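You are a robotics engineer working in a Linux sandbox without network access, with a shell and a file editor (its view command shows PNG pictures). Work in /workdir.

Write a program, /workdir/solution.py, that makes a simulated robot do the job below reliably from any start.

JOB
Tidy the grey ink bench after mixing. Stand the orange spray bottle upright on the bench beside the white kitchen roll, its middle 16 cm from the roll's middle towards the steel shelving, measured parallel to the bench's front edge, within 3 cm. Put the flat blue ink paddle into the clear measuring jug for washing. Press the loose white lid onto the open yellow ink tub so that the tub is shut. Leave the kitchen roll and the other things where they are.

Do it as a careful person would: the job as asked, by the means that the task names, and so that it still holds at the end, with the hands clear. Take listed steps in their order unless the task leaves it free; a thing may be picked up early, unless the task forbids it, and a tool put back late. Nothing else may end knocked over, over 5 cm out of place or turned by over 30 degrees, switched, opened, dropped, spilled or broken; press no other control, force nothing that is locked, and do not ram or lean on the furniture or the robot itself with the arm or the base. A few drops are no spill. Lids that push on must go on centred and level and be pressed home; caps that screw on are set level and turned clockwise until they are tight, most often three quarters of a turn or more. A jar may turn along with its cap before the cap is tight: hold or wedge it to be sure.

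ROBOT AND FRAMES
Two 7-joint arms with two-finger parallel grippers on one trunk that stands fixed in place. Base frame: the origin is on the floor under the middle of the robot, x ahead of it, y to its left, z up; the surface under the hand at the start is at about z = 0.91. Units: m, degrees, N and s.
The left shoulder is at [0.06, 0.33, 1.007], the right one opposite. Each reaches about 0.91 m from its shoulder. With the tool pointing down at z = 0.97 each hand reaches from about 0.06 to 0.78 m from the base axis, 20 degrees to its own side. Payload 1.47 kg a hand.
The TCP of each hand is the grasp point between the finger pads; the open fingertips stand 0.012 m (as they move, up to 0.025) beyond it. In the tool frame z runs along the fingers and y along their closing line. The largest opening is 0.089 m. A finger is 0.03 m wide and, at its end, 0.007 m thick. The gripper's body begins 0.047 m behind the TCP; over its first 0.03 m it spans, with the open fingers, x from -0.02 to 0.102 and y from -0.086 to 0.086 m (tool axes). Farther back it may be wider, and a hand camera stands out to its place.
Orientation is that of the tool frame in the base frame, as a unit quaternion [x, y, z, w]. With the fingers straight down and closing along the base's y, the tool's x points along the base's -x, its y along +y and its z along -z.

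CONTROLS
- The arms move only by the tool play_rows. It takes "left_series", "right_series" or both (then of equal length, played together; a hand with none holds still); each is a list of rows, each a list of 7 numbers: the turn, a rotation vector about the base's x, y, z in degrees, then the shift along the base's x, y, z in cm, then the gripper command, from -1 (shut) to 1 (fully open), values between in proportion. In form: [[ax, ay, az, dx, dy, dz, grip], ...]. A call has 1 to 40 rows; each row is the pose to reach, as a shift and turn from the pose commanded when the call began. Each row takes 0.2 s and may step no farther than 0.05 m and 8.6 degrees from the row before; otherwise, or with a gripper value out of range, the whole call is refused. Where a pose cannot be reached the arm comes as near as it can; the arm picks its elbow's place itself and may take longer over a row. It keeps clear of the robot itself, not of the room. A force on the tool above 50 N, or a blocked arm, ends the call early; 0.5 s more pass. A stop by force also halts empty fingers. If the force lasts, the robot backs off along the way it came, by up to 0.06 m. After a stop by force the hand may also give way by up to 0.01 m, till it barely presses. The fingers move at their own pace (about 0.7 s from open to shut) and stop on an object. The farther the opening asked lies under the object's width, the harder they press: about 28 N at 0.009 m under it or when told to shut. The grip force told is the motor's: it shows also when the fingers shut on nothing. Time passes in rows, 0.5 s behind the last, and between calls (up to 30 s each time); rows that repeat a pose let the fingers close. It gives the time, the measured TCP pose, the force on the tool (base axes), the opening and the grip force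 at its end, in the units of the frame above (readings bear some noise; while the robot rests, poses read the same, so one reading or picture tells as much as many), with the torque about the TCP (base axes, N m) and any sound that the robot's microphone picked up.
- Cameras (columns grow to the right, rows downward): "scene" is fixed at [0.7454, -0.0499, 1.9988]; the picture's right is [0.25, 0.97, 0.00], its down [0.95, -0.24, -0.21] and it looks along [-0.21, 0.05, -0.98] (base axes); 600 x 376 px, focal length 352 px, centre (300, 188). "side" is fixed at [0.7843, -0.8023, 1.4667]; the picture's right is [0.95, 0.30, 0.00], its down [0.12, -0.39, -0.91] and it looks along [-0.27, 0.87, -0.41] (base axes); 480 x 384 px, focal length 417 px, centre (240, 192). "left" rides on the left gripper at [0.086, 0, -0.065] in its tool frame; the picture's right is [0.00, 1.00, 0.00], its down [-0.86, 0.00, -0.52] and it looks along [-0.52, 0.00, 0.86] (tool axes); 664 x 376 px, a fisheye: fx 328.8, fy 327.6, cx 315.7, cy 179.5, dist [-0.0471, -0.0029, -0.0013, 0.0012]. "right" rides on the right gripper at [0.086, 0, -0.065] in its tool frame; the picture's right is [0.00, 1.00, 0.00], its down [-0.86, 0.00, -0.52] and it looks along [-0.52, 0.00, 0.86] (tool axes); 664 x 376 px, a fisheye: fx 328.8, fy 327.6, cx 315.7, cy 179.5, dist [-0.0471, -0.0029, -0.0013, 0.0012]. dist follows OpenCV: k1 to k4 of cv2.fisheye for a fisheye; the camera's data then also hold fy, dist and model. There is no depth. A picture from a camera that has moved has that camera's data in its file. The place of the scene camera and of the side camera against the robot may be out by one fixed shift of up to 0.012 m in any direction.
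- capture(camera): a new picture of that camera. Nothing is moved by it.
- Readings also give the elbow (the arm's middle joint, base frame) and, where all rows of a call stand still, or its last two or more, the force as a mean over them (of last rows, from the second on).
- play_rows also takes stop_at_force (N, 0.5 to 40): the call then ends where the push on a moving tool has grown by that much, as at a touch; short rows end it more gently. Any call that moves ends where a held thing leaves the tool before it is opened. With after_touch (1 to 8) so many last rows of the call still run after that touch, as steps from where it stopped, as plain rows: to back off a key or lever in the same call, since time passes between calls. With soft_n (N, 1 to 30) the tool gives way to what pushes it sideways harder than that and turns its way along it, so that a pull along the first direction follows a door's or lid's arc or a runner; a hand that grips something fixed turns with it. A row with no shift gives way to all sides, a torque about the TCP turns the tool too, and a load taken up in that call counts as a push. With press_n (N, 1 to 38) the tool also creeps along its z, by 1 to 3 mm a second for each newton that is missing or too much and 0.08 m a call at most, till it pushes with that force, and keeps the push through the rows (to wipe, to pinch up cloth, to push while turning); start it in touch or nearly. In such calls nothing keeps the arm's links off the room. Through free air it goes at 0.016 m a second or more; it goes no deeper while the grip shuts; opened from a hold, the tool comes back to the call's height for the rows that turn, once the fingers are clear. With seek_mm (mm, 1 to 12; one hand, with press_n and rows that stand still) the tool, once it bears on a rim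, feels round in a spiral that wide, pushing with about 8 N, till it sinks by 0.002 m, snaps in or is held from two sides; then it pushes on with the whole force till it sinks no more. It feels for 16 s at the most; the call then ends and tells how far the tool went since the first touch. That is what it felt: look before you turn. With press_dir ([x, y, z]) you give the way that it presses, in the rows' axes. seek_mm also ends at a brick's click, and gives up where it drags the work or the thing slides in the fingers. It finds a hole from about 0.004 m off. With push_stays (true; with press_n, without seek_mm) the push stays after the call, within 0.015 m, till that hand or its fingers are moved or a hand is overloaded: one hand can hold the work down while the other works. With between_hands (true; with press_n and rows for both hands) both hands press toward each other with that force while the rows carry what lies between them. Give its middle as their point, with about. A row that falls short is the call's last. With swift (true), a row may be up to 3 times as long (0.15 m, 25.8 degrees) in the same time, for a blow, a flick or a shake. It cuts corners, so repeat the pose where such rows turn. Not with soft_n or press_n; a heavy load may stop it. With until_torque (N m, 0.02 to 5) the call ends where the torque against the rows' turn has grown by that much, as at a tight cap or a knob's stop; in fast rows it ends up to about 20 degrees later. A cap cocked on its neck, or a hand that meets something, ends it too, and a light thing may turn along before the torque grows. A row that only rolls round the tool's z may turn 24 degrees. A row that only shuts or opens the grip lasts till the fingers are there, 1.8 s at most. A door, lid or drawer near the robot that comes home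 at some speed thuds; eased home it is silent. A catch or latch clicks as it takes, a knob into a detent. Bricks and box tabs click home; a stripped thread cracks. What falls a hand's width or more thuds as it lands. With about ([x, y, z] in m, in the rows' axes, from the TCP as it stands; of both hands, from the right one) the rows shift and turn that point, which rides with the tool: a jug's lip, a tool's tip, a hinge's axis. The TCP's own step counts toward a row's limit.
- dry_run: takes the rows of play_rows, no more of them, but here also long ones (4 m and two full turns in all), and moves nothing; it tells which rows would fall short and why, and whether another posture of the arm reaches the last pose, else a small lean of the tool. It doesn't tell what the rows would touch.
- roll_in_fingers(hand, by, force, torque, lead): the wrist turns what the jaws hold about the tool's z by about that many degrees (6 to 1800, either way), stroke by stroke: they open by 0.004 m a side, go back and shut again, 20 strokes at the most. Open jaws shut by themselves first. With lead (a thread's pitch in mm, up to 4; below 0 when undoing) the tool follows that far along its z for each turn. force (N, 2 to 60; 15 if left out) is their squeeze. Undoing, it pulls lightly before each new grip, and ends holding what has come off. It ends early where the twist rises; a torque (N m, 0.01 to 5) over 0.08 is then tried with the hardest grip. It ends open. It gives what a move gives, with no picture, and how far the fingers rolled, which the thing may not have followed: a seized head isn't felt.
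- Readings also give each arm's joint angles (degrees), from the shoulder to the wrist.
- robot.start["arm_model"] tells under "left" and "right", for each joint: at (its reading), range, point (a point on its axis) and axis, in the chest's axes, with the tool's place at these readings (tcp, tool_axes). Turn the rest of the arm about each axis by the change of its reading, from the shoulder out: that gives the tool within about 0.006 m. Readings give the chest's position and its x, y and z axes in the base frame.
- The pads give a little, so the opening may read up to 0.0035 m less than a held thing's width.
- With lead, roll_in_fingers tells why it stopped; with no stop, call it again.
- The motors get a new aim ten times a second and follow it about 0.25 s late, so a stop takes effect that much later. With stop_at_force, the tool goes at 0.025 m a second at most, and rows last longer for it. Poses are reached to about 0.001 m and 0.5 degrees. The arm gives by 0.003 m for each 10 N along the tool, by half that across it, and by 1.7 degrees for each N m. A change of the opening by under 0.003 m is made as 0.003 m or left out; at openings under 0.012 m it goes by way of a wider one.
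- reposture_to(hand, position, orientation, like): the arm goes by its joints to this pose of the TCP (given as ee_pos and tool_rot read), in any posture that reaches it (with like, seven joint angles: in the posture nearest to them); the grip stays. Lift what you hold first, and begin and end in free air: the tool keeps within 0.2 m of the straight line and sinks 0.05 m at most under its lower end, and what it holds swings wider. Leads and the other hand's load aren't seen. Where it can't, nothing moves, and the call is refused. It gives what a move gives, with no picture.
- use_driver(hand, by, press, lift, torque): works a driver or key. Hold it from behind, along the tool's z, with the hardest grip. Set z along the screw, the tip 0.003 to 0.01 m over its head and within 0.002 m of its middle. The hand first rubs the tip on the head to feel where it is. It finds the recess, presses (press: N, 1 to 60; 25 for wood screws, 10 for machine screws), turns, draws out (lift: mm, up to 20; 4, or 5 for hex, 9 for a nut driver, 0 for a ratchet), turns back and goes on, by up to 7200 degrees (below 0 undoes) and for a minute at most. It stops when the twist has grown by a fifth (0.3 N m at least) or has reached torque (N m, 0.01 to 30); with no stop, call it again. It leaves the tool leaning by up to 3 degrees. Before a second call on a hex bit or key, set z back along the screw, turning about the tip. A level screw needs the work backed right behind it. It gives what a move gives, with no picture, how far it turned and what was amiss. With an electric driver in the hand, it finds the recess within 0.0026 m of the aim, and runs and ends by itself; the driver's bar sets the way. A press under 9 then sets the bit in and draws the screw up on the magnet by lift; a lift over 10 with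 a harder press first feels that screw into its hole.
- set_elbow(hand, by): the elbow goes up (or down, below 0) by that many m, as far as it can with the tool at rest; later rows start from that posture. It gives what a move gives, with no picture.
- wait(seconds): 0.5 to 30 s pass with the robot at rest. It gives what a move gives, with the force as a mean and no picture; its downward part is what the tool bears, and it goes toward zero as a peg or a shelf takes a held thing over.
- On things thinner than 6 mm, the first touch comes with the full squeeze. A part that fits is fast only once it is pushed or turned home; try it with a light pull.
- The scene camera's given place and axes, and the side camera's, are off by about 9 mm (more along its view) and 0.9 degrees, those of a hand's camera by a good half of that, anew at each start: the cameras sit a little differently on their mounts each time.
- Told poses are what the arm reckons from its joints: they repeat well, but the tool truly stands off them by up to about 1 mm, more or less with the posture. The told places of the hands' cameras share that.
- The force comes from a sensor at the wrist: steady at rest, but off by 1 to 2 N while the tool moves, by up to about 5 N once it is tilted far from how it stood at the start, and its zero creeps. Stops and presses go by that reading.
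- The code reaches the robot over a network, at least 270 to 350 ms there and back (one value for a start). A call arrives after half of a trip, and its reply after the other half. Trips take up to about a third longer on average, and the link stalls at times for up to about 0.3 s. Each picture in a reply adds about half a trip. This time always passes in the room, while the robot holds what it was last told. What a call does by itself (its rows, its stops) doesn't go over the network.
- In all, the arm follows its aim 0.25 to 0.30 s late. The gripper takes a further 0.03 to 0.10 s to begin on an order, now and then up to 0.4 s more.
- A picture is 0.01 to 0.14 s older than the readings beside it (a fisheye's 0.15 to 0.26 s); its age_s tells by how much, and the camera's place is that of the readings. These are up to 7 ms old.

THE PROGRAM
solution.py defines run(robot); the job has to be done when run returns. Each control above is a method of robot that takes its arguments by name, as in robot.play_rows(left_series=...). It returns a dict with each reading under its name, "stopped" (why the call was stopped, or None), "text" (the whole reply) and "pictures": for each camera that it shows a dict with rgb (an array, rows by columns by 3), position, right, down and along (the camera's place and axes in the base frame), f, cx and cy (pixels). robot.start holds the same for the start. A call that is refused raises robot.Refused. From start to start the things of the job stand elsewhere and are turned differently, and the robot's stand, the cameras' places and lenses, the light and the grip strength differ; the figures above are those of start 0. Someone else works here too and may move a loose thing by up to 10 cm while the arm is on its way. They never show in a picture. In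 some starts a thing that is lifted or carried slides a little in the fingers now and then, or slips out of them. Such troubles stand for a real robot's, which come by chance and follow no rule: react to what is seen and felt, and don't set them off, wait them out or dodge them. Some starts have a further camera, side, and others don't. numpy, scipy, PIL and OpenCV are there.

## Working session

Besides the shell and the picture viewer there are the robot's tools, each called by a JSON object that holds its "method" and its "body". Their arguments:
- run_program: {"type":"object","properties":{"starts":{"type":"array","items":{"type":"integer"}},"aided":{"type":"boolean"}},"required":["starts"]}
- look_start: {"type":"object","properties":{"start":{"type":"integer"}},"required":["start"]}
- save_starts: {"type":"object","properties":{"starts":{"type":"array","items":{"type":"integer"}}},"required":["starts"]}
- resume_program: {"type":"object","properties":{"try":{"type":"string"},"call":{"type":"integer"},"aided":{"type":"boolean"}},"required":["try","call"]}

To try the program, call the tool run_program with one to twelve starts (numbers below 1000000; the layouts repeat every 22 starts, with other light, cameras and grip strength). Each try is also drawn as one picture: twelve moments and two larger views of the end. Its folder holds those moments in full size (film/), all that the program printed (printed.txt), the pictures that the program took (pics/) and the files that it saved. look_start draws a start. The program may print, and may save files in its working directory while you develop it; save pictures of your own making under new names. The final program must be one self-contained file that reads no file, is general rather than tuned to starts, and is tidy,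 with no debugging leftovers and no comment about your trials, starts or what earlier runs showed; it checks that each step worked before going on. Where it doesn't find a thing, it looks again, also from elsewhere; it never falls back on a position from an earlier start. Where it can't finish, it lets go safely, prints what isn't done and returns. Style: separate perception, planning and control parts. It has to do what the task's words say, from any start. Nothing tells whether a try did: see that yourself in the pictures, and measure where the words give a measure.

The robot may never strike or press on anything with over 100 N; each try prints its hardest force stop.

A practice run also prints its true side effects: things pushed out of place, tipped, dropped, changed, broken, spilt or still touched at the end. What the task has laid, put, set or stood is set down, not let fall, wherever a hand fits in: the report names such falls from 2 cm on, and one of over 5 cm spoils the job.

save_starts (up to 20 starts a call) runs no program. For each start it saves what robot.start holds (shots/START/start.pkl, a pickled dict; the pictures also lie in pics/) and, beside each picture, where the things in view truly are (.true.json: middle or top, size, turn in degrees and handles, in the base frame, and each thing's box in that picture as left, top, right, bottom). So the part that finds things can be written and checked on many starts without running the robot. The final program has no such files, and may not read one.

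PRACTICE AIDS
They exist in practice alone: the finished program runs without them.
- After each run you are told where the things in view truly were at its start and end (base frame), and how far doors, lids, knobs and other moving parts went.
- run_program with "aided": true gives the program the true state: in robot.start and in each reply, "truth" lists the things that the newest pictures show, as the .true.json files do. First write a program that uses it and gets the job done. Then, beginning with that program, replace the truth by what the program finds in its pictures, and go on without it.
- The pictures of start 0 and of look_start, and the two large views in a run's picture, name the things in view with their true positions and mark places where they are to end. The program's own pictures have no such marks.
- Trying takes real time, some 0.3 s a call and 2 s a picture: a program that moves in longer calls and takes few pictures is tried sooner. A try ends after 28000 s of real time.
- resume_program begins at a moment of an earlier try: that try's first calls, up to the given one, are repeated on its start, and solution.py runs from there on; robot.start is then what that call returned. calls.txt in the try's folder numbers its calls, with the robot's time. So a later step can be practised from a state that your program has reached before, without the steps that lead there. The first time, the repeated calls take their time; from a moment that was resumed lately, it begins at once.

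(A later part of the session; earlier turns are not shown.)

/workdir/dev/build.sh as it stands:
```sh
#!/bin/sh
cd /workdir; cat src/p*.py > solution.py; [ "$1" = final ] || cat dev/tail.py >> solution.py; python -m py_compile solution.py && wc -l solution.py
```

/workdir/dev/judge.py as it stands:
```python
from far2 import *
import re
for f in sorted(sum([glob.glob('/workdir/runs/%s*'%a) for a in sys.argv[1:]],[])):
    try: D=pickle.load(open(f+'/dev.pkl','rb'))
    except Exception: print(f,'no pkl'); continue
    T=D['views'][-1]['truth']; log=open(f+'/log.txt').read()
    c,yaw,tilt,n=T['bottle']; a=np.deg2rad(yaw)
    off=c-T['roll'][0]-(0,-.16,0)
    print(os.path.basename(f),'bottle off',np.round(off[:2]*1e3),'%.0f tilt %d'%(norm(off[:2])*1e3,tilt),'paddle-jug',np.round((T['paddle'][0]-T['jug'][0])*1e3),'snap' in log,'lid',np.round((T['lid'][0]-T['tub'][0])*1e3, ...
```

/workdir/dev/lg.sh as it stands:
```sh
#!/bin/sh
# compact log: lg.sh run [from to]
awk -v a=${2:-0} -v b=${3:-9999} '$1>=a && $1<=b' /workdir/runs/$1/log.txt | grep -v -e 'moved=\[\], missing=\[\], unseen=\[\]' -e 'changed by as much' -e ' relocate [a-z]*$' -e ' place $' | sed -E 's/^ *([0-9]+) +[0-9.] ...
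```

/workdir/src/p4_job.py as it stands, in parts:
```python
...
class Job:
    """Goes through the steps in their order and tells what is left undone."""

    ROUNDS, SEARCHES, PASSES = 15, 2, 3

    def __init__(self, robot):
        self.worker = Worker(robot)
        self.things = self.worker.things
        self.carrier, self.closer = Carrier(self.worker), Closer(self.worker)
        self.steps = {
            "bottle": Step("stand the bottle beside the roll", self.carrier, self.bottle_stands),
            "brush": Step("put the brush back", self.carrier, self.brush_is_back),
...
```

```bash
cd /workdir; sed -i 's/ROUNDS, SEARCHES, PASSES = 15, 2, 3/ROUNDS, SEARCHES, PASSES = 15, 4, 3/' src/p4_job.py; sh dev/lg.sh 044_start104 100 300 | grep -v -e ' carry ' -e ' m .* True' | cut -c1-170; for r in 044_start95 044_start101; do grep -n -B6 "by force\|force on" runs/$r/log.txt | grep -v -e ' carry ' -e ' m .* True' | cut -c1-230 | grep -B5 SETBACK | head -20; done
```

```text
102   seen bottle (.088 -.002 -.001) tilt-10.6 cam+1 was (.088 -.001 -.001) tilt-10.5 cam+1 cert 0.88 err[-0.0,1.9,-0.9] w.0788 tt 1 
116 pick paddle
116  plan right c14.8 (-.109 .000 .025) tilt25.0 cam+1 
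127  grip right .0219 
128     ! play_rows {'stopped': 'stopped in row 6 (right hand): the held thing left the tool
136 find paddle err[-1.5,-2.1,-0.5] 
147 pick paddle
147  plan right c13.8 (-.107 .000 .025) tilt20.0 cam+1 
158  grip right .0219 
159     ! play_rows {'stopped': 'stopped in row 5 (right hand): the held thing left the tool
167 find paddle err[-1.5,-2.1,-0.5] 
178 pick paddle
178  plan right c15.2 (-.091 .000 .025) tilt20.0 cam+1 
189  grip right .0219 
190     ! play_rows {'stopped': 'stopped in row 6 (right hand): the held thing left the tool
198 find paddle err[-1.2,-1.8,-0.5] 
209 pick paddle
209  plan right c14.5 (-.091 .000 .025) tilt20.0 cam+1 
220  grip right .0219 
221     ! play_rows {'stopped': 'stopped in row 5 (right hand): the held thing left the tool
229 find paddle err[-1.0,-1.6,-0.5] 
240 pick paddle
240  plan right c14.4 (-.109 .000 .025) tilt25.0 cam+1 
251  grip right .0219 
255 seen paddle (-.109 .001 .027) tilt25.1 cam+1 was (-.109 .000 .025) tilt24.9 cam+1 cert 0.95 err[1.2,-0.8,-2.5] w.0219 tt 0 
259  seen paddle (-.108 .001 .026) tilt24.0 cam+1 was (-.109 .001 .027) tilt25.1 cam+1 cert 0.98 err[0.6,-1.3,1.1] w.0219 tt 28 
263  seen paddle (-.104 .001 .019) tilt27.2 cam+1 was (-.108 .001 .026) tilt24.0 cam+1 cert 0.93 err[-0.0,-0.4,6.4] w.0219 tt 80 
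268  seen paddle (-.105 .003 .022) tilt26.3 cam+1 was (-.104 .001 .019) tilt27.2 cam+1 cert 0.87 err[-2.9,-2.4,5.7] w.0219 tt 117 
268  lower (.817 -.152 1.028) yaw-30 el-63
271   touch True dz 2.0 F[ 0.2 -0.1  2.1] [39,30,-10,87,-101,63,-54] 
276  review Review(moved=[paddle],missing=[],unseen=[]) {pad: 0.99} 
285 clamp (.550 .169 .910) yaw90 el0 (.526 -.153 .910) yaw105 el0 
285 bring 
293  review Review(moved=[],missing=[bottle],unseen=[roll]) {bot: 0.51,bru: 0.98,tub: 0.77,rol: None,lid: 0.9,jug: 0.36,pad: 0.98} 
62-145  341.4   plan -> right c15.4 (-0.107 0.000 0.025) tilt20.0 cam+1 [13.9s]
63-151  364.3   review -> Review(moved=[], missing=[], unseen=[]) {bot: 0.84, bru: 1.0, tub: 0.7, rol: 0.88, lid: 0.91, jug: 0.22, pad: 0.98} [0.5s]
64-151  364.3   measure -> paddle True 0.98 (0.336 0.091 0.915) yaw90 el0 err[0.1, -0.1, -0.5](age0) [0.1s]
65-153  369.2   measure -> paddle None 0.41 (0.336 0.091 0.915) yaw90 el0 err[26.1, 59.9, -0.5](age0) [0.1s]
66:154  369.2      ! play_rows {'stopped': "stopped in row 6 (right hand): the force on the tool changed by as much as was asked; the commanded pose now lies on the row's line, as far along as t"}
67:155  375.7   pick SETBACK a move was cut short: stopped in row 6 (right hand): the force on the tool changed by as much as was asked; the commanded pose now lies on the row's line, as far along as the tool got
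263-602 1350.6   plan -> left c6.3 (0.145 -0.008 -0.014) tilt10.0 cam-1 [5.2s]
264-608 1371.1   review -> Review(moved=[], missing=[], unseen=[]) {bru: 1.0, rol: 0.75, lid: 0.76, jug: 0.31, bot: 0.86, pad: 0.97} [0.3s]
265-608 1371.1   measure -> bottle True 0.86 (0.882 0.226 0.942) yaw97 el-5 err[-2.6, 1.1, -0.8](age0) [0.1s]
266-610 1375.5   measure -> bottle True 0.96 (0.882 0.227 0.942) yaw98 el-5 err[-2.9, 1.6, -0.8](age0) [0.0s]
267:611 1375.5      ! play_rows {'stopped': "stopped in row 6 (left hand): the force on the tool changed by as much as was asked; the commanded pose now lies on the row's line, as far along as th"}
268:612 1382.1   pick SETBACK a move was cut short: stopped in row 6 (left hand): the force on the tool changed by as much as was asked; the commanded pose now lies on the row's line, as far along as the tool got
```

```bash
cd /workdir; dev/build.sh; (cd dev; python unused.py); awk 'length>100' src/p*.py
```

```text
2598 solution.py
once: []
undefined: set()
```

{"method": "run_program", "body": {"starts": [107,108,109,121,122,123,124,125,126,127,128,129], "aided": true}}

```text
start 107: the program ran to its end; ended at 572 s after 248 calls; force stops 0; side effects: none; picture: runs/045_start107/film.png
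truly, at the start (base frame, m): small spray bottle middle [0.823, 0.283, 0.933], turned -70.0 degrees; ink bench worktop top [0.638, 0.0, 0.91], turned -90.0 degrees; blue ink paddle middle [0.472, 0.397, 0.916], turned 58.0 degrees; measuring jug middle [0.81, 0.016, 0.982], turned -96.0 degrees; yellow ink tub middle [0.389, -0.007, 0.964], turned 25.0 degrees; yellow ink tub lid middle [0.416, 0.197, 0.915], turned 82.0 degrees; scrubbing brush middle [0.565, 0.093, 0.952], turned 128.0 degrees
truly, at the end (base frame, m): small spray bottle middle [0.646, 0.258, 1.022], turned -76.0 degrees; ink bench worktop top [0.638, 0.0, 0.91], turned -90.0 degrees; blue ink paddle middle [0.794, 0.011, 1.02], turned 47.0 degrees; measuring jug middle [0.81, 0.017, 0.982], turned -96.0 degrees; yellow ink tub middle [0.387, -0.013, 0.964], turned 23.0 degrees; mixing cup middle [0.45, -0.55, 0.955], turned 90.0 degrees
truly, parts that move: kitchen scale tare button slides from 0 (shut) to 2 (open) mm: -0 at the start, -0 to -0 on the way, -0 at the end; small spray bottle trigger turns from 0 (shut) to 20 (open) degrees: -0 at the start, -0 to -0 on the way, -0 at the end; top ink bench drawer slides from 0 (shut) to 475 (open) mm: 0 at the start, 0 to 0 on the way, 0 at the end; second ink bench drawer slides from 0 (shut) to 475 (open) mm: 0 at the start, 0 to 0 on the way, 0 at the end; left ink bench cupboard door turns from 0 (shut) to 94 (open) degrees: 0 at the start, 0 to 0 on the way, 0 at the end
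Setback: a move was cut short: out of reach.
The bench is tidy.

start 108: the program ran to its end; ended at 789 s after 340 calls; force stops 0; side effects: none; picture: runs/045_start108/film.png
truly, at the start (base frame, m): small spray bottle middle [0.817, 0.106, 0.932], turned 91.0 degrees; ink bench worktop top [0.638, 0.05, 0.91], turned -90.0 degrees; blue ink paddle middle [0.385, 0.176, 0.916], turned 90.0 degrees; measuring jug middle [0.83, -0.087, 0.982], turned -151.0 degrees; yellow ink tub middle [0.499, -0.086, 0.964], turned 0.0 degrees; yellow ink tub lid middle [0.5, 0.166, 0.915], turned 90.0 degrees
truly, at the end (base frame, m): small spray bottle middle [0.662, 0.365, 1.022], turned 166.0 degrees; ink bench worktop top [0.638, 0.05, 0.91], turned -90.0 degrees; blue ink paddle middle [0.819, -0.068, 1.02], turned -27.0 degrees; measuring jug middle [0.83, -0.087, 0.982], turned -151.0 degrees; yellow ink tub middle [0.496, -0.092, 0.964], turned 0.0 degrees; mixing cup middle [0.45, -0.5, 0.955], turned 90.0 degrees
truly, parts that move: kitchen scale tare button slides from 0 (shut) to 2 (open) mm: -0 at the start, -0 to -0 on the way, -0 at the end; small spray bottle trigger turns from 0 (shut) to 20 (open) degrees: -0 at the start, -0 to -0 on the way, -0 at the end; top ink bench drawer slides from 0 (shut) to 475 (open) mm: 0 at the start, 0 to 0 on the way, 0 at the end; second ink bench drawer slides from 0 (shut) to 475 (open) mm: 0 at the start, 0 to 0 on the way, 0 at the end; third ink bench drawer slides from 0 (shut) to 475 (open) mm: 0 at the start, 0 to 0 on the way, 0 at the end; left ink bench cupboard door turns from 0 (shut) to 94 (open) degrees: 0 at the start, 0 to 0 on the way, 0 at the end
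Setback: the paddle is no longer before the fingers.
Setback: the paddle has slipped out of the fingers.
The bench is tidy.

start 109: the program ran to its end; ended at 593 s after 258 calls; force stops 0; side effects: none; picture: runs/045_start109/film.png
truly, at the start (base frame, m): small spray bottle middle [0.767, 0.21, 0.932], turned 91.0 degrees; ink bench worktop top [0.588, 0.1, 0.91], turned -90.0 degrees; blue ink paddle middle [0.314, 0.295, 0.916], turned 89.0 degrees; measuring jug middle [0.461, -0.113, 0.982], turned -8.0 degrees; yellow ink tub middle [0.47, 0.115, 0.964], turned 102.0 degrees; yellow ink tub lid middle [0.45, 0.27, 0.915], turned 90.0 degrees
truly, at the end (base frame, m): small spray bottle middle [0.576, 0.394, 1.022], turned 152.0 degrees; ink bench worktop top [0.588, 0.1, 0.91], turned -90.0 degrees; blue ink paddle middle [0.471, -0.11, 1.021], turned 179.0 degrees; measuring jug middle [0.461, -0.113, 0.982], turned -8.0 degrees; yellow ink tub middle [0.467, 0.108, 0.964], turned 101.0 degrees; small spray bottle trigger middle [0.603, 0.38, 1.09], turned to -0.0 degrees (shut 0.0, open 20.0); mixing cup middle [0.4, -0.45, 0.955], turned 90.0 degrees; kitchen roll middle [0.57, 0.553, 1.025], turned 90.0 degrees
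truly, parts that move: kitchen scale tare button slides from 0 (shut) to 2 (open) mm: -0 at the start, -0 to -0 on the way, -0 at the end; small spray bottle trigger turns from 0 (shut) to 20 (open) degrees: -0 at the start, -0 to -0 on the way, -0 at the end; top ink bench drawer slides from 0 (shut) to 475 (open) mm: 0 at the start, 0 to 0 on the way, 0 at the end; second ink bench drawer slides from 0 (shut) to 475 (open) mm: 0 at the start, 0 to 0 on the way, 0 at the end
The bench is tidy.

start 121: the program ran to its end; ended at 513 s after 233 calls; force stops 0; side effects: none; picture: runs/045_start121/film.png
truly, at the start (base frame, m): small spray bottle middle [0.817, 0.072, 0.932], turned 91.0 degrees; ink bench worktop top [0.638, 0.0, 0.91], turned -90.0 degrees; blue ink paddle middle [0.363, 0.202, 0.916], turned 83.0 degrees; measuring jug middle [0.839, -0.224, 0.982], turned -122.0 degrees; yellow ink tub middle [0.438, -0.07, 0.964], turned 27.0 degrees; yellow ink tub lid middle [0.5, 0.132, 0.915], turned 90.0 degrees
truly, at the end (base frame, m): small spray bottle middle [0.663, 0.318, 1.022], turned 164.0 degrees; ink bench worktop top [0.638, 0.0, 0.91], turned -90.0 degrees; blue ink paddle middle [0.827, -0.194, 1.02], turned -43.0 degrees; measuring jug middle [0.839, -0.224, 0.982], turned -122.0 degrees; yellow ink tub middle [0.438, -0.075, 0.964], turned 28.0 degrees; mixing cup middle [0.45, -0.55, 0.955], turned 90.0 degrees
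truly, parts that move: kitchen scale tare button slides from 0 (shut) to 2 (open) mm: -0 at the start, -0 to -0 on the way, -0 at the end; small spray bottle trigger turns from 0 (shut) to 20 (open) degrees: -0 at the start, -0 to -0 on the way, -0 at the end; top ink bench drawer slides from 0 (shut) to 475 (open) mm: 0 at the start, 0 to 0 on the way, 0 at the end; second ink bench drawer slides from 0 (shut) to 475 (open) mm: 0 at the start, 0 to 0 on the way, 0 at the end; third ink bench drawer slides from 0 (shut) to 475 (open) mm: 0 at the start, 0 to 0 on the way, 0 at the end
The bench is tidy.

start 122: the program ran to its end; ended at 535 s after 233 calls; force stops 0; side effects: none; picture: runs/045_start122/film.png
truly, at the start (base frame, m): small spray bottle middle [0.817, 0.143, 0.932], turned 91.0 degrees; ink bench worktop top [0.638, 0.1, 0.91], turned -90.0 degrees; blue ink paddle middle [0.385, 0.213, 0.916], turned 90.0 degrees; measuring jug middle [0.57, -0.122, 0.982], turned -3.0 degrees; yellow ink tub middle [0.375, -0.038, 0.964], turned 175.0 degrees
truly, at the end (base frame, m): small spray bottle middle [0.626, 0.335, 1.022], turned 106.0 degrees; ink bench worktop top [0.638, 0.1, 0.91], turned -90.0 degrees; blue ink paddle middle [0.579, -0.121, 1.021], turned 178.0 degrees; measuring jug middle [0.57, -0.122, 0.982], turned -3.0 degrees; yellow ink tub middle [0.372, -0.045, 0.964], turned 176.0 degrees; mixing cup middle [0.45, -0.45, 0.955], turned 90.0 degrees
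truly, parts that move: kitchen scale tare button slides from 0 (shut) to 2 (open) mm: -0 at the start, -0 to -0 on the way, -0 at the end; small spray bottle trigger turns from 0 (shut) to 20 (open) degrees: -0 at the start, -0 to -0 on the way, -0 at the end; top ink bench drawer slides from 0 (shut) to 475 (open) mm: 0 at the start, 0 to 0 on the way, 0 at the end; second ink bench drawer slides from 0 (shut) to 475 (open) mm: 0 at the start, 0 to 0 on the way, 0 at the end; left ink bench cupboard door turns from 0 (shut) to 94 (open) degrees: 0 at the start, 0 to 0 on the way, 0 at the end
The bench is tidy.

start 123: the program ran to its end; ended at 616 s after 278 calls; force stops 0; side effects: none; picture: runs/045_start123/film.png
truly, at the start (base frame, m): small spray bottle middle [0.817, 0.093, 0.932], turned 91.0 degrees; ink bench worktop top [0.638, 0.05, 0.91], turned -90.0 degrees; blue ink paddle middle [0.477, 0.346, 0.916], turned -179.0 degrees; measuring jug middle [0.762, -0.132, 0.982], turned 88.0 degrees; yellow ink tub middle [0.514, -0.105, 0.964], turned -113.0 degrees; yellow ink tub lid middle [0.5, 0.153, 0.915], turned 90.0 degrees
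truly, at the end (base frame, m): small spray bottle middle [0.659, 0.377, 1.022], turned 166.0 degrees; ink bench worktop top [0.638, 0.05, 0.91], turned -90.0 degrees; blue ink paddle middle [0.749, -0.172, 1.02], turned 60.0 degrees; measuring jug middle [0.762, -0.132, 0.982], turned 88.0 degrees; yellow ink tub middle [0.51, -0.112, 0.964], turned -114.0 degrees; mixing cup middle [0.45, -0.5, 0.955], turned 90.0 degrees
truly, parts that move: kitchen scale tare button slides from 0 (shut) to 2 (open) mm: -0 at the start, -0 to -0 on the way, -0 at the end; small spray bottle trigger turns from 0 (shut) to 20 (open) degrees: -0 at the start, -0 to -0 on the way, -0 at the end; top ink bench drawer slides from 0 (shut) to 475 (open) mm: 0 at the start, 0 to 0 on the way, 0 at the end; second ink bench drawer slides from 0 (shut) to 475 (open) mm: 0 at the start, 0 to 0 on the way, 0 at the end; left ink bench cupboard door turns from 0 (shut) to 94 (open) degrees: 0 at the start, 0 to 0 on the way, 0 at the end
The bench is tidy.

start 124: the program ran to its end; ended at 609 s after 265 calls; force stops 0; side effects: none; picture: runs/045_start124/film.png
truly, at the start (base frame, m): small spray bottle middle [0.79, 0.165, 0.932], turned 159.0 degrees; ink bench worktop top [0.588, 0.05, 0.91], turned -90.0 degrees; blue ink paddle middle [0.386, 0.438, 0.916], turned 96.0 degrees; measuring jug middle [0.837, 0.051, 0.982], turned 105.0 degrees; yellow ink tub middle [0.336, -0.056, 0.964], turned -107.0 degrees; yellow ink tub lid middle [0.45, 0.194, 0.915], turned 90.0 degrees; kitchen roll middle [0.574, 0.436, 1.025], turned 90.0 degrees; scrubbing brush middle [0.609, 0.11, 0.952], turned 89.0 degrees
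truly, at the end (base frame, m): small spray bottle middle [0.582, 0.275, 1.022], turned 150.0 degrees; ink bench worktop top [0.588, 0.05, 0.91], turned -90.0 degrees; blue ink paddle middle [0.829, 0.012, 1.02], turned 62.0 degrees; measuring jug middle [0.837, 0.051, 0.982], turned 105.0 degrees; yellow ink tub middle [0.339, -0.06, 0.964], turned -105.0 degrees; mixing cup middle [0.4, -0.5, 0.955], turned 90.0 degrees; kitchen roll middle [0.574, 0.436, 1.025], turned 90.0 degrees
truly, parts that move: kitchen scale tare button slides from 0 (shut) to 2 (open) mm: -0 at the start, -0 to -0 on the way, -0 at the end; small spray bottle trigger turns from 0 (shut) to 20 (open) degrees: -0 at the start, -0 to -0 on the way, -0 at the end; top ink bench drawer slides from 0 (shut) to 475 (open) mm: 0 at the start, 0 to 0 on the way, 0 at the end; second ink bench drawer slides from 0 (shut) to 475 (open) mm: 0 at the start, 0 to 0 on the way, 0 at the end
The bench is tidy.

start 125: the program ran to its end; ended at 631 s after 276 calls; force stops 0; side effects: none; picture: runs/045_start125/film.png
truly, at the start (base frame, m): small spray bottle middle [0.817, 0.171, 0.932], turned 91.0 degrees; ink bench worktop top [0.638, 0.1, 0.91], turned -90.0 degrees; blue ink paddle middle [0.385, 0.241, 0.916], turned 90.0 degrees; measuring jug middle [0.478, -0.157, 0.982], turned 105.0 degrees; yellow ink tub middle [0.506, 0.08, 0.964], turned 170.0 degrees; yellow ink tub lid middle [0.5, 0.231, 0.915], turned 90.0 degrees
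truly, at the end (base frame, m): small spray bottle middle [0.638, 0.376, 1.022], turned 91.0 degrees; ink bench worktop top [0.638, 0.1, 0.91], turned -90.0 degrees; blue ink paddle middle [0.499, -0.191, 1.021], turned 137.0 degrees; measuring jug middle [0.478, -0.157, 0.982], turned 105.0 degrees; yellow ink tub middle [0.504, 0.073, 0.964], turned 170.0 degrees; mixing cup middle [0.45, -0.45, 0.955], turned 90.0 degrees; small spray bottle trigger middle [0.639, 0.346, 1.09], turned to -0.0 degrees (shut 0.0, open 20.0)
truly, parts that move: kitchen scale tare button slides from 0 (shut) to 2 (open) mm: -0 at the start, -0 to -0 on the way, -0 at the end; small spray bottle trigger turns from 0 (shut) to 20 (open) degrees: -0 at the start, -0 to -0 on the way, -0 at the end; top ink bench drawer slides from 0 (shut) to 475 (open) mm: 0 at the start, 0 to 0 on the way, 0 at the end; second ink bench drawer slides from 0 (shut) to 475 (open) mm: 0 at the start, 0 to 0 on the way, 0 at the end; left ink bench cupboard door turns from 0 (shut) to 94 (open) degrees: 0 at the start, 0 to 0 on the way, 0 at the end
Setback: the paddle is no longer before the fingers.
The bench is tidy.

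start 126: the program ran to its end; ended at 609 s after 257 calls; force stops 0; side effects: none; picture: runs/045_start126/film.png
truly, at the start (base frame, m): small spray bottle middle [0.867, 0.11, 0.932], turned 91.0 degrees; ink bench worktop top [0.688, 0.1, 0.91], turned -90.0 degrees; blue ink paddle middle [0.514, 0.382, 0.916], turned 63.0 degrees; measuring jug middle [0.849, -0.153, 0.982], turned 70.0 degrees; yellow ink tub middle [0.525, -0.152, 0.964], turned 33.0 degrees
truly, at the end (base frame, m): small spray bottle middle [0.7, 0.375, 1.022], turned 167.0 degrees; ink bench worktop top [0.688, 0.1, 0.91], turned -90.0 degrees; blue ink paddle middle [0.821, -0.153, 1.02], turned -31.0 degrees; measuring jug middle [0.849, -0.153, 0.982], turned 70.0 degrees; yellow ink tub middle [0.528, -0.155, 0.964], turned 33.0 degrees
truly, parts that move: small spray bottle trigger turns from 0 (shut) to 20 (open) degrees: -0 at the start, -0 to -0 on the way, -0 at the end; kitchen scale tare button slides from 0 (shut) to 2 (open) mm: -0 at the start, -0 to -0 on the way, -0 at the end; top ink bench drawer slides from 0 (shut) to 475 (open) mm: 0 at the start, 0 to 0 on the way, 0 at the end; second ink bench drawer slides from 0 (shut) to 475 (open) mm: 0 at the start, 0 to 0 on the way, 0 at the end; left ink bench cupboard door turns from 0 (shut) to 94 (open) degrees: 0 at the start, 0 to 0 on the way, 0 at the end
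Setback: the paddle is no longer before the fingers.
The bench is tidy.

start 127: the program ran to its end; ended at 884 s after 399 calls; force stops 0; side effects: none; picture: runs/045_start127/film.png
truly, at the start (base frame, m): small spray bottle middle [0.767, 0.132, 0.932], turned 91.0 degrees; ink bench worktop top [0.588, 0.05, 0.91], turned -90.0 degrees; blue ink paddle middle [0.335, 0.202, 0.916], turned 90.0 degrees; measuring jug middle [0.767, -0.203, 0.982], turned -81.0 degrees; yellow ink tub middle [0.327, -0.138, 0.964], turned 94.0 degrees; yellow ink tub lid middle [0.45, 0.192, 0.915], turned 90.0 degrees
truly, at the end (base frame, m): small spray bottle middle [0.611, 0.38, 1.022], turned 152.0 degrees; ink bench worktop top [0.588, 0.05, 0.91], turned -90.0 degrees; blue ink paddle middle [0.783, -0.172, 1.021], turned -137.0 degrees; measuring jug middle [0.767, -0.203, 0.982], turned -81.0 degrees; yellow ink tub middle [0.329, -0.144, 0.964], turned 95.0 degrees; mixing cup middle [0.4, -0.5, 0.955], turned 90.0 degrees; small spray bottle trigger middle [0.638, 0.366, 1.09], turned to -0.0 degrees (shut 0.0, open 20.0)
truly, parts that move: kitchen scale tare button slides from 0 (shut) to 2 (open) mm: -0 at the start, -0 to -0 on the way, -0 at the end; small spray bottle trigger turns from 0 (shut) to 20 (open) degrees: -0 at the start, -0 to -0 on the way, -0 at the end; top ink bench drawer slides from 0 (shut) to 475 (open) mm: 0 at the start, 0 to 0 on the way, 0 at the end; second ink bench drawer slides from 0 (shut) to 475 (open) mm: 0 at the start, 0 to 0 on the way, 0 at the end; left ink bench cupboard door turns from 0 (shut) to 94 (open) degrees: 0 at the start, 0 to 0 on the way, 0 at the end
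Setback: the bottle has slipped out of the fingers.
Setback: the paddle has slipped out of the fingers.
Setback: the paddle is no longer before the fingers.
Setback: the paddle has shifted in the fingers.
Setback: the paddle has shifted in the fingers.
The bench is tidy.

start 128: the program ran to its end; ended at 729 s after 325 calls; force stops 0; side effects: none; picture: runs/045_start128/film.png
truly, at the start (base frame, m): small spray bottle middle [0.867, 0.107, 0.932], turned 91.0 degrees; ink bench worktop top [0.688, 0.05, 0.91], turned -90.0 degrees; blue ink paddle middle [0.409, 0.306, 0.916], turned -81.0 degrees; measuring jug middle [0.827, -0.134, 0.982], turned -82.0 degrees; yellow ink tub middle [0.483, -0.065, 0.964], turned 31.0 degrees; yellow ink tub lid middle [0.55, 0.167, 0.915], turned 90.0 degrees
truly, at the end (base frame, m): small spray bottle middle [0.706, 0.238, 1.022], turned 91.0 degrees; ink bench worktop top [0.688, 0.05, 0.91], turned -90.0 degrees; blue ink paddle middle [0.812, -0.143, 1.02], turned 60.0 degrees; measuring jug middle [0.827, -0.134, 0.982], turned -83.0 degrees; yellow ink tub middle [0.482, -0.071, 0.964], turned 31.0 degrees
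truly, parts that move: small spray bottle trigger turns from 0 (shut) to 20 (open) degrees: -0 at the start, -0 to -0 on the way, -0 at the end; top ink bench drawer slides from 0 (shut) to 475 (open) mm: 0 at the start, 0 to 0 on the way, 0 at the end; second ink bench drawer slides from 0 (shut) to 475 (open) mm: 0 at the start, 0 to 0 on the way, 0 at the end; third ink bench drawer slides from 0 (shut) to 475 (open) mm: 0 at the start, 0 to 0 on the way, 0 at the end; kitchen scale tare button slides from 0 (shut) to 2 (open) mm: -0 at the start, -0 to -0 on the way, -0 at the end
Setback: the paddle is no longer before the fingers.
The bench is tidy.

start 129: the program ran to its end; ended at 606 s after 263 calls; force stops 0; side effects: none; picture: runs/045_start129/film.png
truly, at the start (base frame, m): small spray bottle middle [0.823, 0.282, 0.933], turned -70.0 degrees; ink bench worktop top [0.638, 0.0, 0.91], turned -90.0 degrees; blue ink paddle middle [0.472, 0.397, 0.916], turned 58.0 degrees; measuring jug middle [0.81, 0.016, 0.982], turned -96.0 degrees; yellow ink tub middle [0.389, -0.007, 0.964], turned 25.0 degrees; yellow ink tub lid middle [0.416, 0.197, 0.915], turned 82.0 degrees; scrubbing brush middle [0.565, 0.093, 0.952], turned 128.0 degrees; kitchen roll middle [0.646, 0.413, 1.025], turned 90.0 degrees
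truly, at the end (base frame, m): small spray bottle middle [0.646, 0.257, 1.022], turned -75.0 degrees; ink bench worktop top [0.638, 0.0, 0.91], turned -90.0 degrees; blue ink paddle middle [0.788, 0.018, 1.02], turned 28.0 degrees; measuring jug middle [0.81, 0.016, 0.982], turned -96.0 degrees; yellow ink tub middle [0.389, -0.014, 0.964], turned 23.0 degrees; mixing cup middle [0.45, -0.55, 0.955], turned 90.0 degrees
truly, parts that move: kitchen scale tare button slides from 0 (shut) to 2 (open) mm: -0 at the start, -0 to -0 on the way, -0 at the end; small spray bottle trigger turns from 0 (shut) to 20 (open) degrees: -0 at the start, -0 to -0 on the way, -0 at the end; top ink bench drawer slides from 0 (shut) to 475 (open) mm: 0 at the start, 0 to 0 on the way, 0 at the end; second ink bench drawer slides from 0 (shut) to 475 (open) mm: 0 at the start, 0 to 0 on the way, 0 at the end
Setback: the paddle has slipped out of the fingers.
The bench is tidy.
```

```bash
cd /workdir/dev; python judge.py 045; grep -l BUG ../runs/045_*/log.txt; sh lg.sh 045_start107 | grep -v -e ' carry ' -e ' m .* True' | cut -c1-200 | grep -B6 -A6 "reach"; sh lg.sh 045_start127 140 330 | grep -v -e ' carry ' -e ' m .* True' | cut -c1-180
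```

```text
045_start107 bottle off [0. 5.] 5 tilt 0 paddle-jug [-18. -21.  38.] True lid [ 0.  0. 52.]
045_start108 bottle off [ 3. -2.] 4 tilt 0 paddle-jug [-24.  12.  38.] True lid [ 0.  0. 52.]
045_start109 bottle off [6. 1.] 6 tilt 0 paddle-jug [25.  1. 39.] True lid [ 0.  0. 52.]
045_start121 bottle off [ 3. -7.] 8 tilt 0 paddle-jug [-20.  17.  38.] True lid [ 0.  0. 52.]
045_start122 bottle off [ 2. -4.] 4 tilt 0 paddle-jug [24.  0. 39.] True lid [ 0.  0. 52.]
045_start123 bottle off [ 3. -0.] 3 tilt 0 paddle-jug [-12. -25.  38.] True lid [ 0.  0. 52.]
045_start124 bottle off [ 8. -1.] 8 tilt 0 paddle-jug [-12. -25.  38.] True lid [ 0.  0. 52.]
045_start125 bottle off [-2. -5.] 5 tilt 0 paddle-jug [ 17. -20.  39.] True lid [ 0.  0. 52.]
045_start126 bottle off [ 5. -1.] 5 tilt 0 paddle-jug [-23.  14.  38.] True lid [ 0.  0. 52.]
045_start127 bottle off [ 7. -1.] 7 tilt 0 paddle-jug [18. 16. 39.] True lid [ 0.  0. 52.]
045_start128 bottle off [ 0. -5.] 5 tilt 0 paddle-jug [-13. -24.  38.] True lid [ 0.  0. 52.]
045_start129 bottle off [0. 4.] 4 tilt 0 paddle-jug [-24. -13.  38.] True lid [ 0.  0. 52.]
77  grip right .0792 
81 seen bottle (.083 .000 -.005) tilt-34.0 cam-1 was (.085 .000 -.003) tilt-35.0 cam-1 cert 0.9 err[-3.7,-3.0,-0.2] w.0792 tt 95 
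85  seen bottle (.083 .000 -.004) tilt-33.8 cam-1 was (.083 .000 -.005) tilt-34.0 cam-1 cert 0.87 err[-4.0,-3.0,1.4] w.0792 tt 60 
89  seen bottle (.083 -.001 -.007) tilt-35.1 cam-1 was (.083 .000 -.004) tilt-33.8 cam-1 cert 0.8 err[-3.6,-1.0,4.6] w.0792 tt 3 
94  seen bottle (.083 -.001 -.006) tilt-34.5 cam-1 was (.083 -.001 -.007) tilt-35.1 cam-1 cert 0.87 err[-3.3,-1.2,4.0] w.0792 tt 2 
94  lower (.644 .249 .910) yaw0 el90
95      ! play_rows {'right hand out of reach,approached as far as the arm can': 'row 3 (row 3: the arm is stretched; short by .001 m and 3.0 degrees)'}
95   lower SETBACK a move was cut short: out of reach
95  place SETBACK a move was cut short: out of reach
98 seen bottle (.083 -.000 -.006) tilt-34.7 cam-1 was (.083 -.001 -.006) tilt-34.5 cam-1 cert 0.86 err[-4.0,-0.7,3.8] w.0792 tt 1 
102  seen bottle (.083 -.000 -.006) tilt-35.2 cam-1 was (.083 -.000 -.006) tilt-34.7 cam-1 cert 0.81 err[-2.9,-2.0,3.9] w.0792 tt 2 
106  seen bottle (.083 -.000 -.006) tilt-35.0 cam-1 was (.083 -.000 -.006) tilt-35.2 cam-1 cert 0.85 err[-3.0,-2.8,4.0] w.0792 tt 2 
111  seen bottle (.083 -.001 -.004) tilt-34.3 cam-1 was (.083 -.000 -.006) tilt-35.0 cam-1 cert 0.88 err[-2.3,-1.3,3.7] w.0792 tt 0 
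111  lower (.645 .249 .910) yaw15 el90
114   touch True dz 4.3 F[ 0.   0.3 -3.2] [49,50,2,58,-58,38,-106] 
141  seen paddle (-.101 -.004 .020) tilt9.1 cam-1 was (-.101 -.001 .021) tilt6.9 cam-1 cert 0.37 err[-0.0,-0.1,-1.1] w.0221 tt 15 
146  seen paddle (-.101 -.003 .021) tilt9.2 cam-1 was (-.101 -.004 .020) tilt9.1 cam-1 cert 0.68 err[0.0,-0.2,-1.2] w.0221 tt 0 
146  lower (.447 -.072 .915) yaw115 el0
149   touch True dz 3.2 F[-0.1  0.2  0.4] [26,5,-9,115,10,67,78] 
163 pick paddle
163  plan right c10.7 (-.086 -.000 .024) tilt10.0 cam-1 
173  grip right .0221 
177 seen paddle (-.088 -.001 .024) tilt10.9 cam-1 was (-.087 -.000 .024) tilt9.9 cam-1 cert 0.96 err[-1.1,1.5,-1.8] w.0221 tt 0 
181  seen paddle (-.088 -.001 .024) tilt10.9 cam-1 was (-.088 -.001 .024) tilt10.9 cam-1 cert 0.5 err[-0.4,1.9,-2.2] w.0221 tt 0 
185  seen paddle (-.088 -.001 .024) tilt10.9 cam-1 was (-.088 -.001 .024) tilt10.9 cam-1 cert 0.56 err[-1.3,1.4,-2.3] w.0221 tt 1 
190  seen paddle (-.087 -.002 .022) tilt11.4 cam-1 was (-.088 -.001 .024) tilt10.9 cam-1 cert 0.94 err[-0.9,-0.1,-0.5] w.0221 tt 1 
190  lower (.455 -.064 .915) yaw127 el0
193   touch True dz 2.5 F[0.2 0.1 0. ] [19,8,0,111,12,65,66] 
207 pick paddle
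207  plan right c10.8 (-.086 -.000 .024) tilt10.0 cam-1 
217  grip right .0221 
218     ! play_rows {'stopped': 'stopped in row 5 (right hand): the held thing left the tool
226 find paddle err[-0.3,-0.0,-0.5] 
237 pick paddle
237  plan right c9.9 (-.084 -.000 .023) tilt5.0 cam-1 
245  m paddle False 0.31 (.457 -.066 .915) yaw126 el0 err[-78.9,49.0,-0.5] 
246  pick SETBACK the paddle is no longer before the fingers
249  review Review(moved=[paddle],missing=[],unseen=[]) {pad: 0.17} 
258 pick paddle
258  plan right c12.2 (-.094 .000 .024) tilt-10.0 cam-1 
268  grip right .0221 
272 seen paddle (-.093 -.001 .021) tilt-8.5 cam-1 was (-.094 -.000 .023) tilt-10.1 cam-1 cert 0.56 err[-0.2,0.7,-0.6] w.0221 tt 0 
276  seen paddle (-.093 -.002 .021) tilt-8.5 cam-1 was (-.093 -.001 .021) tilt-8.5 cam-1 cert 0.56 err[-0.4,-0.2,-1.6] w.0221 tt 27 
280  seen paddle (-.090 -.003 .015) tilt-7.0 cam-1 was (-.093 -.002 .021) tilt-8.5 cam-1 cert 0.81 err[0.9,-2.3,3.6] w.0221 tt 51 
285  seen paddle (-.091 -.001 .034) tilt-25.5 cam-1 was (-.090 -.003 .015) tilt-7.0 cam-1 cert 0.99 err[-9.2,-11.9,4.1] w.0221 tt 61 
285  place SETBACK the paddle has shifted in the fingers
288 seen paddle (-.091 -.001 .034) tilt-25.6 cam-1 was (-.091 -.001 .034) tilt-25.5 cam-1 cert 0.87 err[-9.2,-11.8,4.1] w.0221 tt 61 
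292  seen paddle (-.093 -.001 .023) tilt-9.1 cam-1 was (-.091 -.001 .034) tilt-25.6 cam-1 cert 0.97 err[1.5,0.8,-2.9] w.0221 tt 74 
292  place SETBACK the paddle has shifted in the fingers
295 seen paddle (-.093 -.001 .023) tilt-9.2 cam-1 was (-.093 -.001 .023) tilt-9.1 cam-1 cert 0.99 err[1.4,0.8,-2.9] w.0221 tt 74 
299  seen paddle (-.094 -.001 .021) tilt-8.6 cam-1 was (-.093 -.001 .023) tilt-9.2 cam-1 cert 0.98 err[0.8,0.1,-3.1] w.0221 tt 79 
303  seen paddle (-.094 -.001 .022) tilt-8.9 cam-1 was (-.094 -.001 .021) tilt-8.6 cam-1 cert 0.98 err[0.8,0.3,-2.4] w.0221 tt 70 
308  seen paddle (-.094 -.001 .023) tilt-8.8 cam-1 was (-.094 -.001 .022) tilt-8.9 cam-1 cert 0.93 err[0.9,-0.4,-2.3] w.0221 tt 62 
308  lower (.787 -.167 1.028) yaw-135 el-63
311   touch False dz -3.6 F[ 0.7  0.4 -0.8] [9,27,-3,82,87,37,-98] 
316  review Review(moved=[paddle],missing=[],unseen=[]) {pad: 0.99} 
325 clamp (.449 .192 .910) yaw120 el0 (.327 -.138 .910) yaw90 el0 
325 bring 
```

View /workdir/runs/045_start127/film.png

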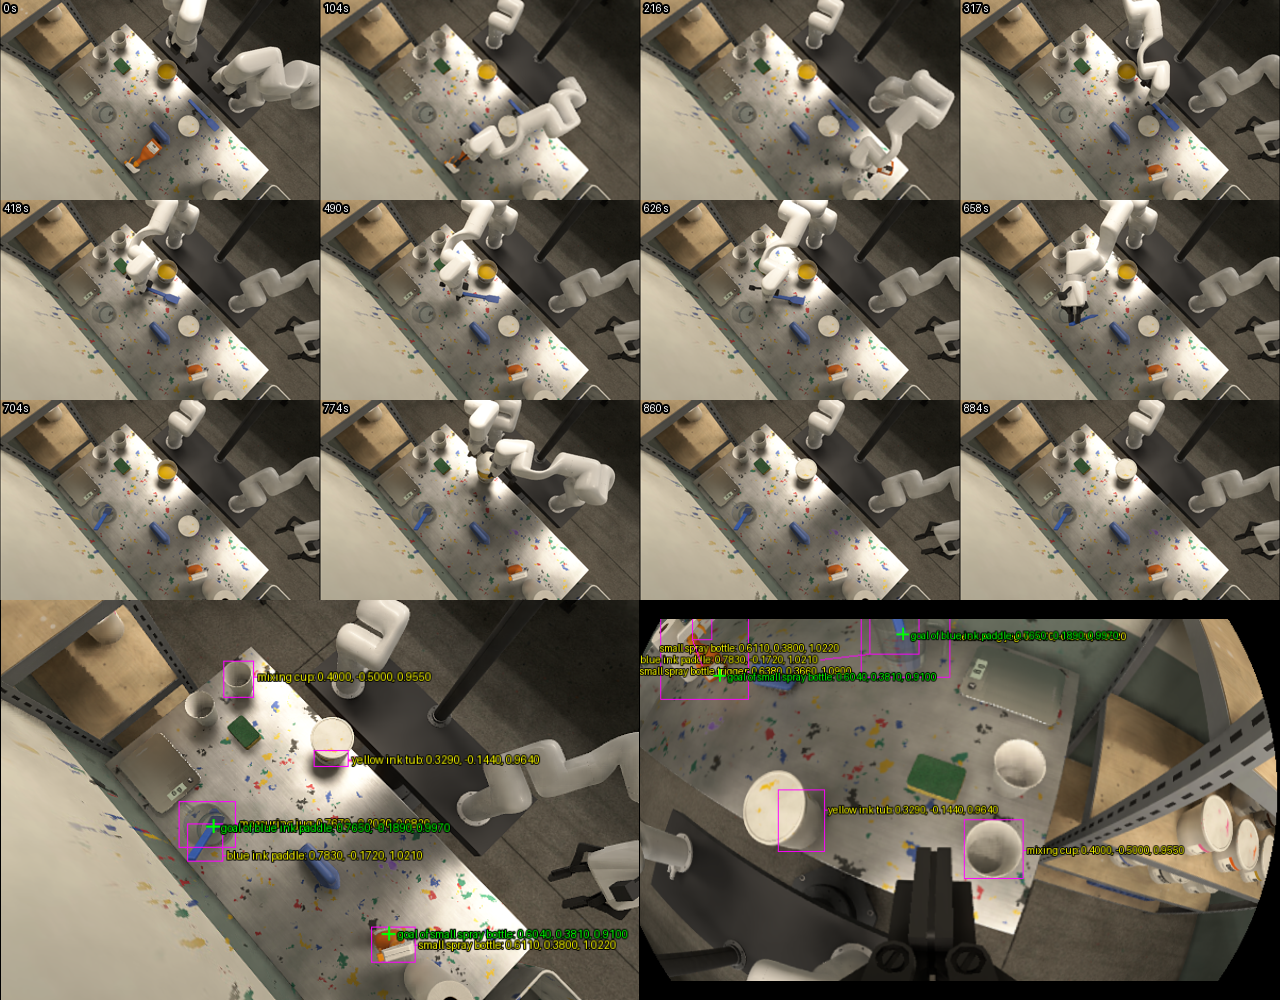

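```bash
cd /workdir; sed -n 1,160p src/p0_geometry.py; sed -n 260,335p src/p0_geometry.py
```

```text
"""Tidy the ink bench: stand the spray bottle beside the kitchen roll, put the
paddle into the measuring jug and press the lid onto the ink tub.

The file has five parts: geometry, perception, planning, control and the job.
Lengths are in metres, angles in radians, poses are 4 x 4 matrices in the base
frame, and most functions work on whole arrays of points or poses at once.
"""
import copy
import itertools
from contextlib import suppress
from functools import cached_property
from typing import Callable, NamedTuple

import cv2
import numpy as np
from scipy.ndimage import map_coordinates
from scipy.optimize import least_squares
from scipy.spatial import ConvexHull
from scipy.spatial.transform import Rotation
from scipy.special import expit, ndtr

# =============================================================================
# Geometry: poses, the shapes of the things and the shape of the robot
# =============================================================================

X, Y, Z = np.eye(3)
DEG = np.pi / 180
HANDS = ("left", "right")
OTHER = {"left": "right", "right": "left"}
SIDE = {"left": 1.0, "right": -1.0}
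BENCH = 0.91
OPEN = 0.0887


class Setback(Exception):
    """A step did not go as planned and has to be thought through again."""


def norm(vectors):
    return np.sqrt(np.einsum("...i,...i->...", vectors, vectors))


def unit(vectors):
    vectors = np.asarray(vectors, float)
    return vectors / (norm(vectors)[..., None] + 1e-12)


def rotation(vectors):
    """Rotation matrices from rotation vectors."""
    vectors = np.asarray(vectors, float)
    matrices = Rotation.from_rotvec(vectors.reshape(-1, 3)).as_matrix()
    return matrices.reshape(vectors.shape + (3,))


def rotation_vector(matrices):
    vectors = Rotation.from_matrix(matrices.reshape(-1, 3, 3)).as_rotvec()
    return vectors.reshape(matrices.shape[:-1])


def about(axis, angles):
    return rotation(np.multiply.outer(angles, axis))


def axes_from(z, x):
    """The frame with this z axis whose x axis lies nearest to the given one."""
    z, x = np.broadcast_arrays(unit(z), np.asarray(x, float))
    y = unit(np.cross(z, x))
    return np.stack([np.cross(y, z), y, z], -1)


def pose(position=(0, 0, 0), axes=np.eye(3)):
    position = np.asarray(position, float)
    count = np.broadcast_shapes(position.shape[:-1], axes.shape[:-2])
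    result = np.zeros(count + (4, 4))
    result[..., :3, :3], result[..., :3, 3], result[..., 3, 3] = axes, position, 1
    return result


def place_of(poses):
    return poses[..., :3, 3]


def axes_of(poses):
    return poses[..., :3, :3]


def shifted(poses, by):
    return pose(place_of(poses) + by, axes_of(poses))


def backed(poses, by):
    """Tool poses drawn back along the fingers."""
    return shifted(poses, -by * poses[..., :3, 2])


def inverse(poses):
    return np.linalg.inv(poses)


def transform(poses, points):
    """Points (..., n, 3) given in the frames of poses (..., 4, 4)."""
    return points @ axes_of(poses).swapaxes(-1, -2) + place_of(poses)[..., None, :]


def seen_from(one_pose, points):
    return (points - place_of(one_pose)) @ axes_of(one_pose)


def on_bench(x, y, yaw=0.0):
    return pose(np.stack(np.broadcast_arrays(x, y, BENCH), -1), about(Z, yaw))


def at_height(poses, height):
    return shifted(poses, (BENCH + height - poses[..., 2, 3:]) * Z)


def combine(*sides):
    """Signed distance from the signed distances along perpendicular directions."""
    sides = np.array(np.broadcast_arrays(*sides))
    return np.sqrt((np.maximum(sides, 0) ** 2).sum(0)) + np.minimum(sides.max(0), 0)


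def circle(count):
    angles = np.arange(count) * 2 * np.pi / count
    return np.c_[np.cos(angles), np.sin(angles), np.zeros(count)]


def lathed(*levels):
    """Corners of a round or oval piece, from (height, half width[, half depth]) levels."""
    return np.vstack([circle(32) * (level[1], level[-1], 0) + level[0] * Z for level in levels])


def mirrored(*corners):
    """Corners of a piece that is symmetric about its xz plane."""
    return np.vstack([np.array(corners) * (1, y, 1) for y in (-1, 1)])


def block(xs, half_width, zs):
    return mirrored(*itertools.product(xs, [half_width], zs))


def laid(corners):
    """An upright piece laid down along x."""
    return corners[..., [2, 0, 1]]


class Shape:
    """A union of convex pieces; the plain ones don't have the thing's telling colour."""

    def __init__(self, *coloured, plain=()):
        self.coloured, self.pieces = len(coloured), coloured + plain
        self.planes = [np.unique(ConvexHull(piece).equations.round(6), axis=0)
                       for piece in self.pieces]
        self.corners = np.vstack(self.pieces)
        self.middle = (self.corners.min(0) + self.corners.max(0)) / 2
        self.radius = norm(self.corners - self.middle).max()

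    def middle_at(self, poses):
        return transform(poses, self.middle[None])[..., 0, :]

    return np.array(balls)


def room_in_hand(name, grasps, opening):
    """How far a thing stays from the gripper's body and camera in these grasps."""
    body = hand_balls(opening)[FINGER_BALLS:]
    return (SHAPES[name].distance(transform(grasps, body[:, :3])) - body[:, 3]).min(-1)


class Arm:
    """Kinematics of one arm, for many postures at once."""

    def __init__(self, hand, start):
        model = start["arm_model"][hand]
        chest = pose(start["chest position"], np.array(start["chest axes"]).T)
        points = transform(chest, np.array(model["point"] + [model["tcp"]]))
        axes = unit(model["axis"]) @ axes_of(chest).T
        tool = axes_of(chest) @ np.array(model["tool_axes"]).T
        for i, reading in enumerate(model["at"]):
            undo = rotation(-axes[i] * reading * DEG)
            points[i + 1:] = (points[i + 1:] - points[i]) @ undo.T + points[i]
            axes[i + 1:] = axes[i + 1:] @ undo.T
            tool = undo @ tool
        self.shoulder, self.links, self.axes = points[0], np.diff(points, axis=0), axes
        self.tool = axes_from(tool[:, 2], tool[:, 0])
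        self.cross = np.cross(np.eye(3), axes[:, None])
        self.limits = np.array(model["range"]).T * DEG
        self.link_balls = LINK_BALLS * (1, 1, -SIDE[hand], 1, 1)

    def frames(self, joints):
        """Places (n, 8, 3) and axes (n, 8, 3, 3) of the seven joints and the tool."""
        sin, cos = np.sin(joints)[..., None, None], np.cos(joints)[..., None, None]
        turns = np.eye(3) + sin * self.cross + (1 - cos) * (self.cross @ self.cross)
        places, axes = [np.tile(self.shoulder, (len(joints), 1))], [turns[:, 0]]
        for i in range(7):
            places.append(places[-1] + axes[-1] @ self.links[i])
            axes.append(axes[-1] @ (turns[:, i + 1] if i < 6 else self.tool))
        return np.stack(places, 1), np.stack(axes, 1)

    def follow(self, joints, paths):
        """Joints (n, k, 7) with which the controller would track tool paths
        (n, k, 4, 4), moving them as little as it can, and by how much it misses."""
        joints = np.broadcast_to(joints, (len(paths), 7))
        postures, misses = [], []
        for targets in paths.swapaxes(0, 1):
            for _ in range(3):
                places, axes = self.frames(joints)
                turn = np.cross(axes[:, 7], axes_of(targets), axis=1).sum(2) / 2
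                error = np.hstack([place_of(targets) - places[:, 7], 0.25 * turn])
                spin = np.einsum("nijk,ik->nij", axes[:, :7], self.axes)
                sweep = np.cross(spin, places[:, 7:] - places[:, :7])
                jacobian = np.concatenate([sweep, 0.25 * spin], 2)
                gram = jacobian.swapaxes(1, 2) @ jacobian + 2e-5 * np.eye(6)
                step = (jacobian @ np.linalg.solve(gram, error[..., None]))[..., 0]
                joints = joints + step / np.maximum(1, norm(step) / 0.5)[:, None]
            postures.append(joints)
            misses.append(norm(error))
        return np.stack(postures, 1), np.stack(misses, 1)

    def balls(self, joints, opening):
        """Centres (n, m, 3) and radii (m) of the balls round the hand, then the arm."""
        places, axes = self.frames(joints)
        hand = hand_balls(opening)
        balls = np.vstack([hand, self.link_balls[:, 1:]])
        link = np.r_[np.full(len(hand), 7), self.link_balls[:, 0]].astype(int)
        offsets = np.einsum("nmij,mj->nmi", axes[:, link], balls[:, :3])
        return places[:, link] + offsets, balls[:, 3]


def raised(lids):
    """Whether lids are up at the tub's rim rather than down on the bench."""
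    return bool(np.all(lids[..., 2, 3] > BENCH + TUB_HEIGHT / 2))


class Scene:
    """What is known of the bench and of the things on it."""
```

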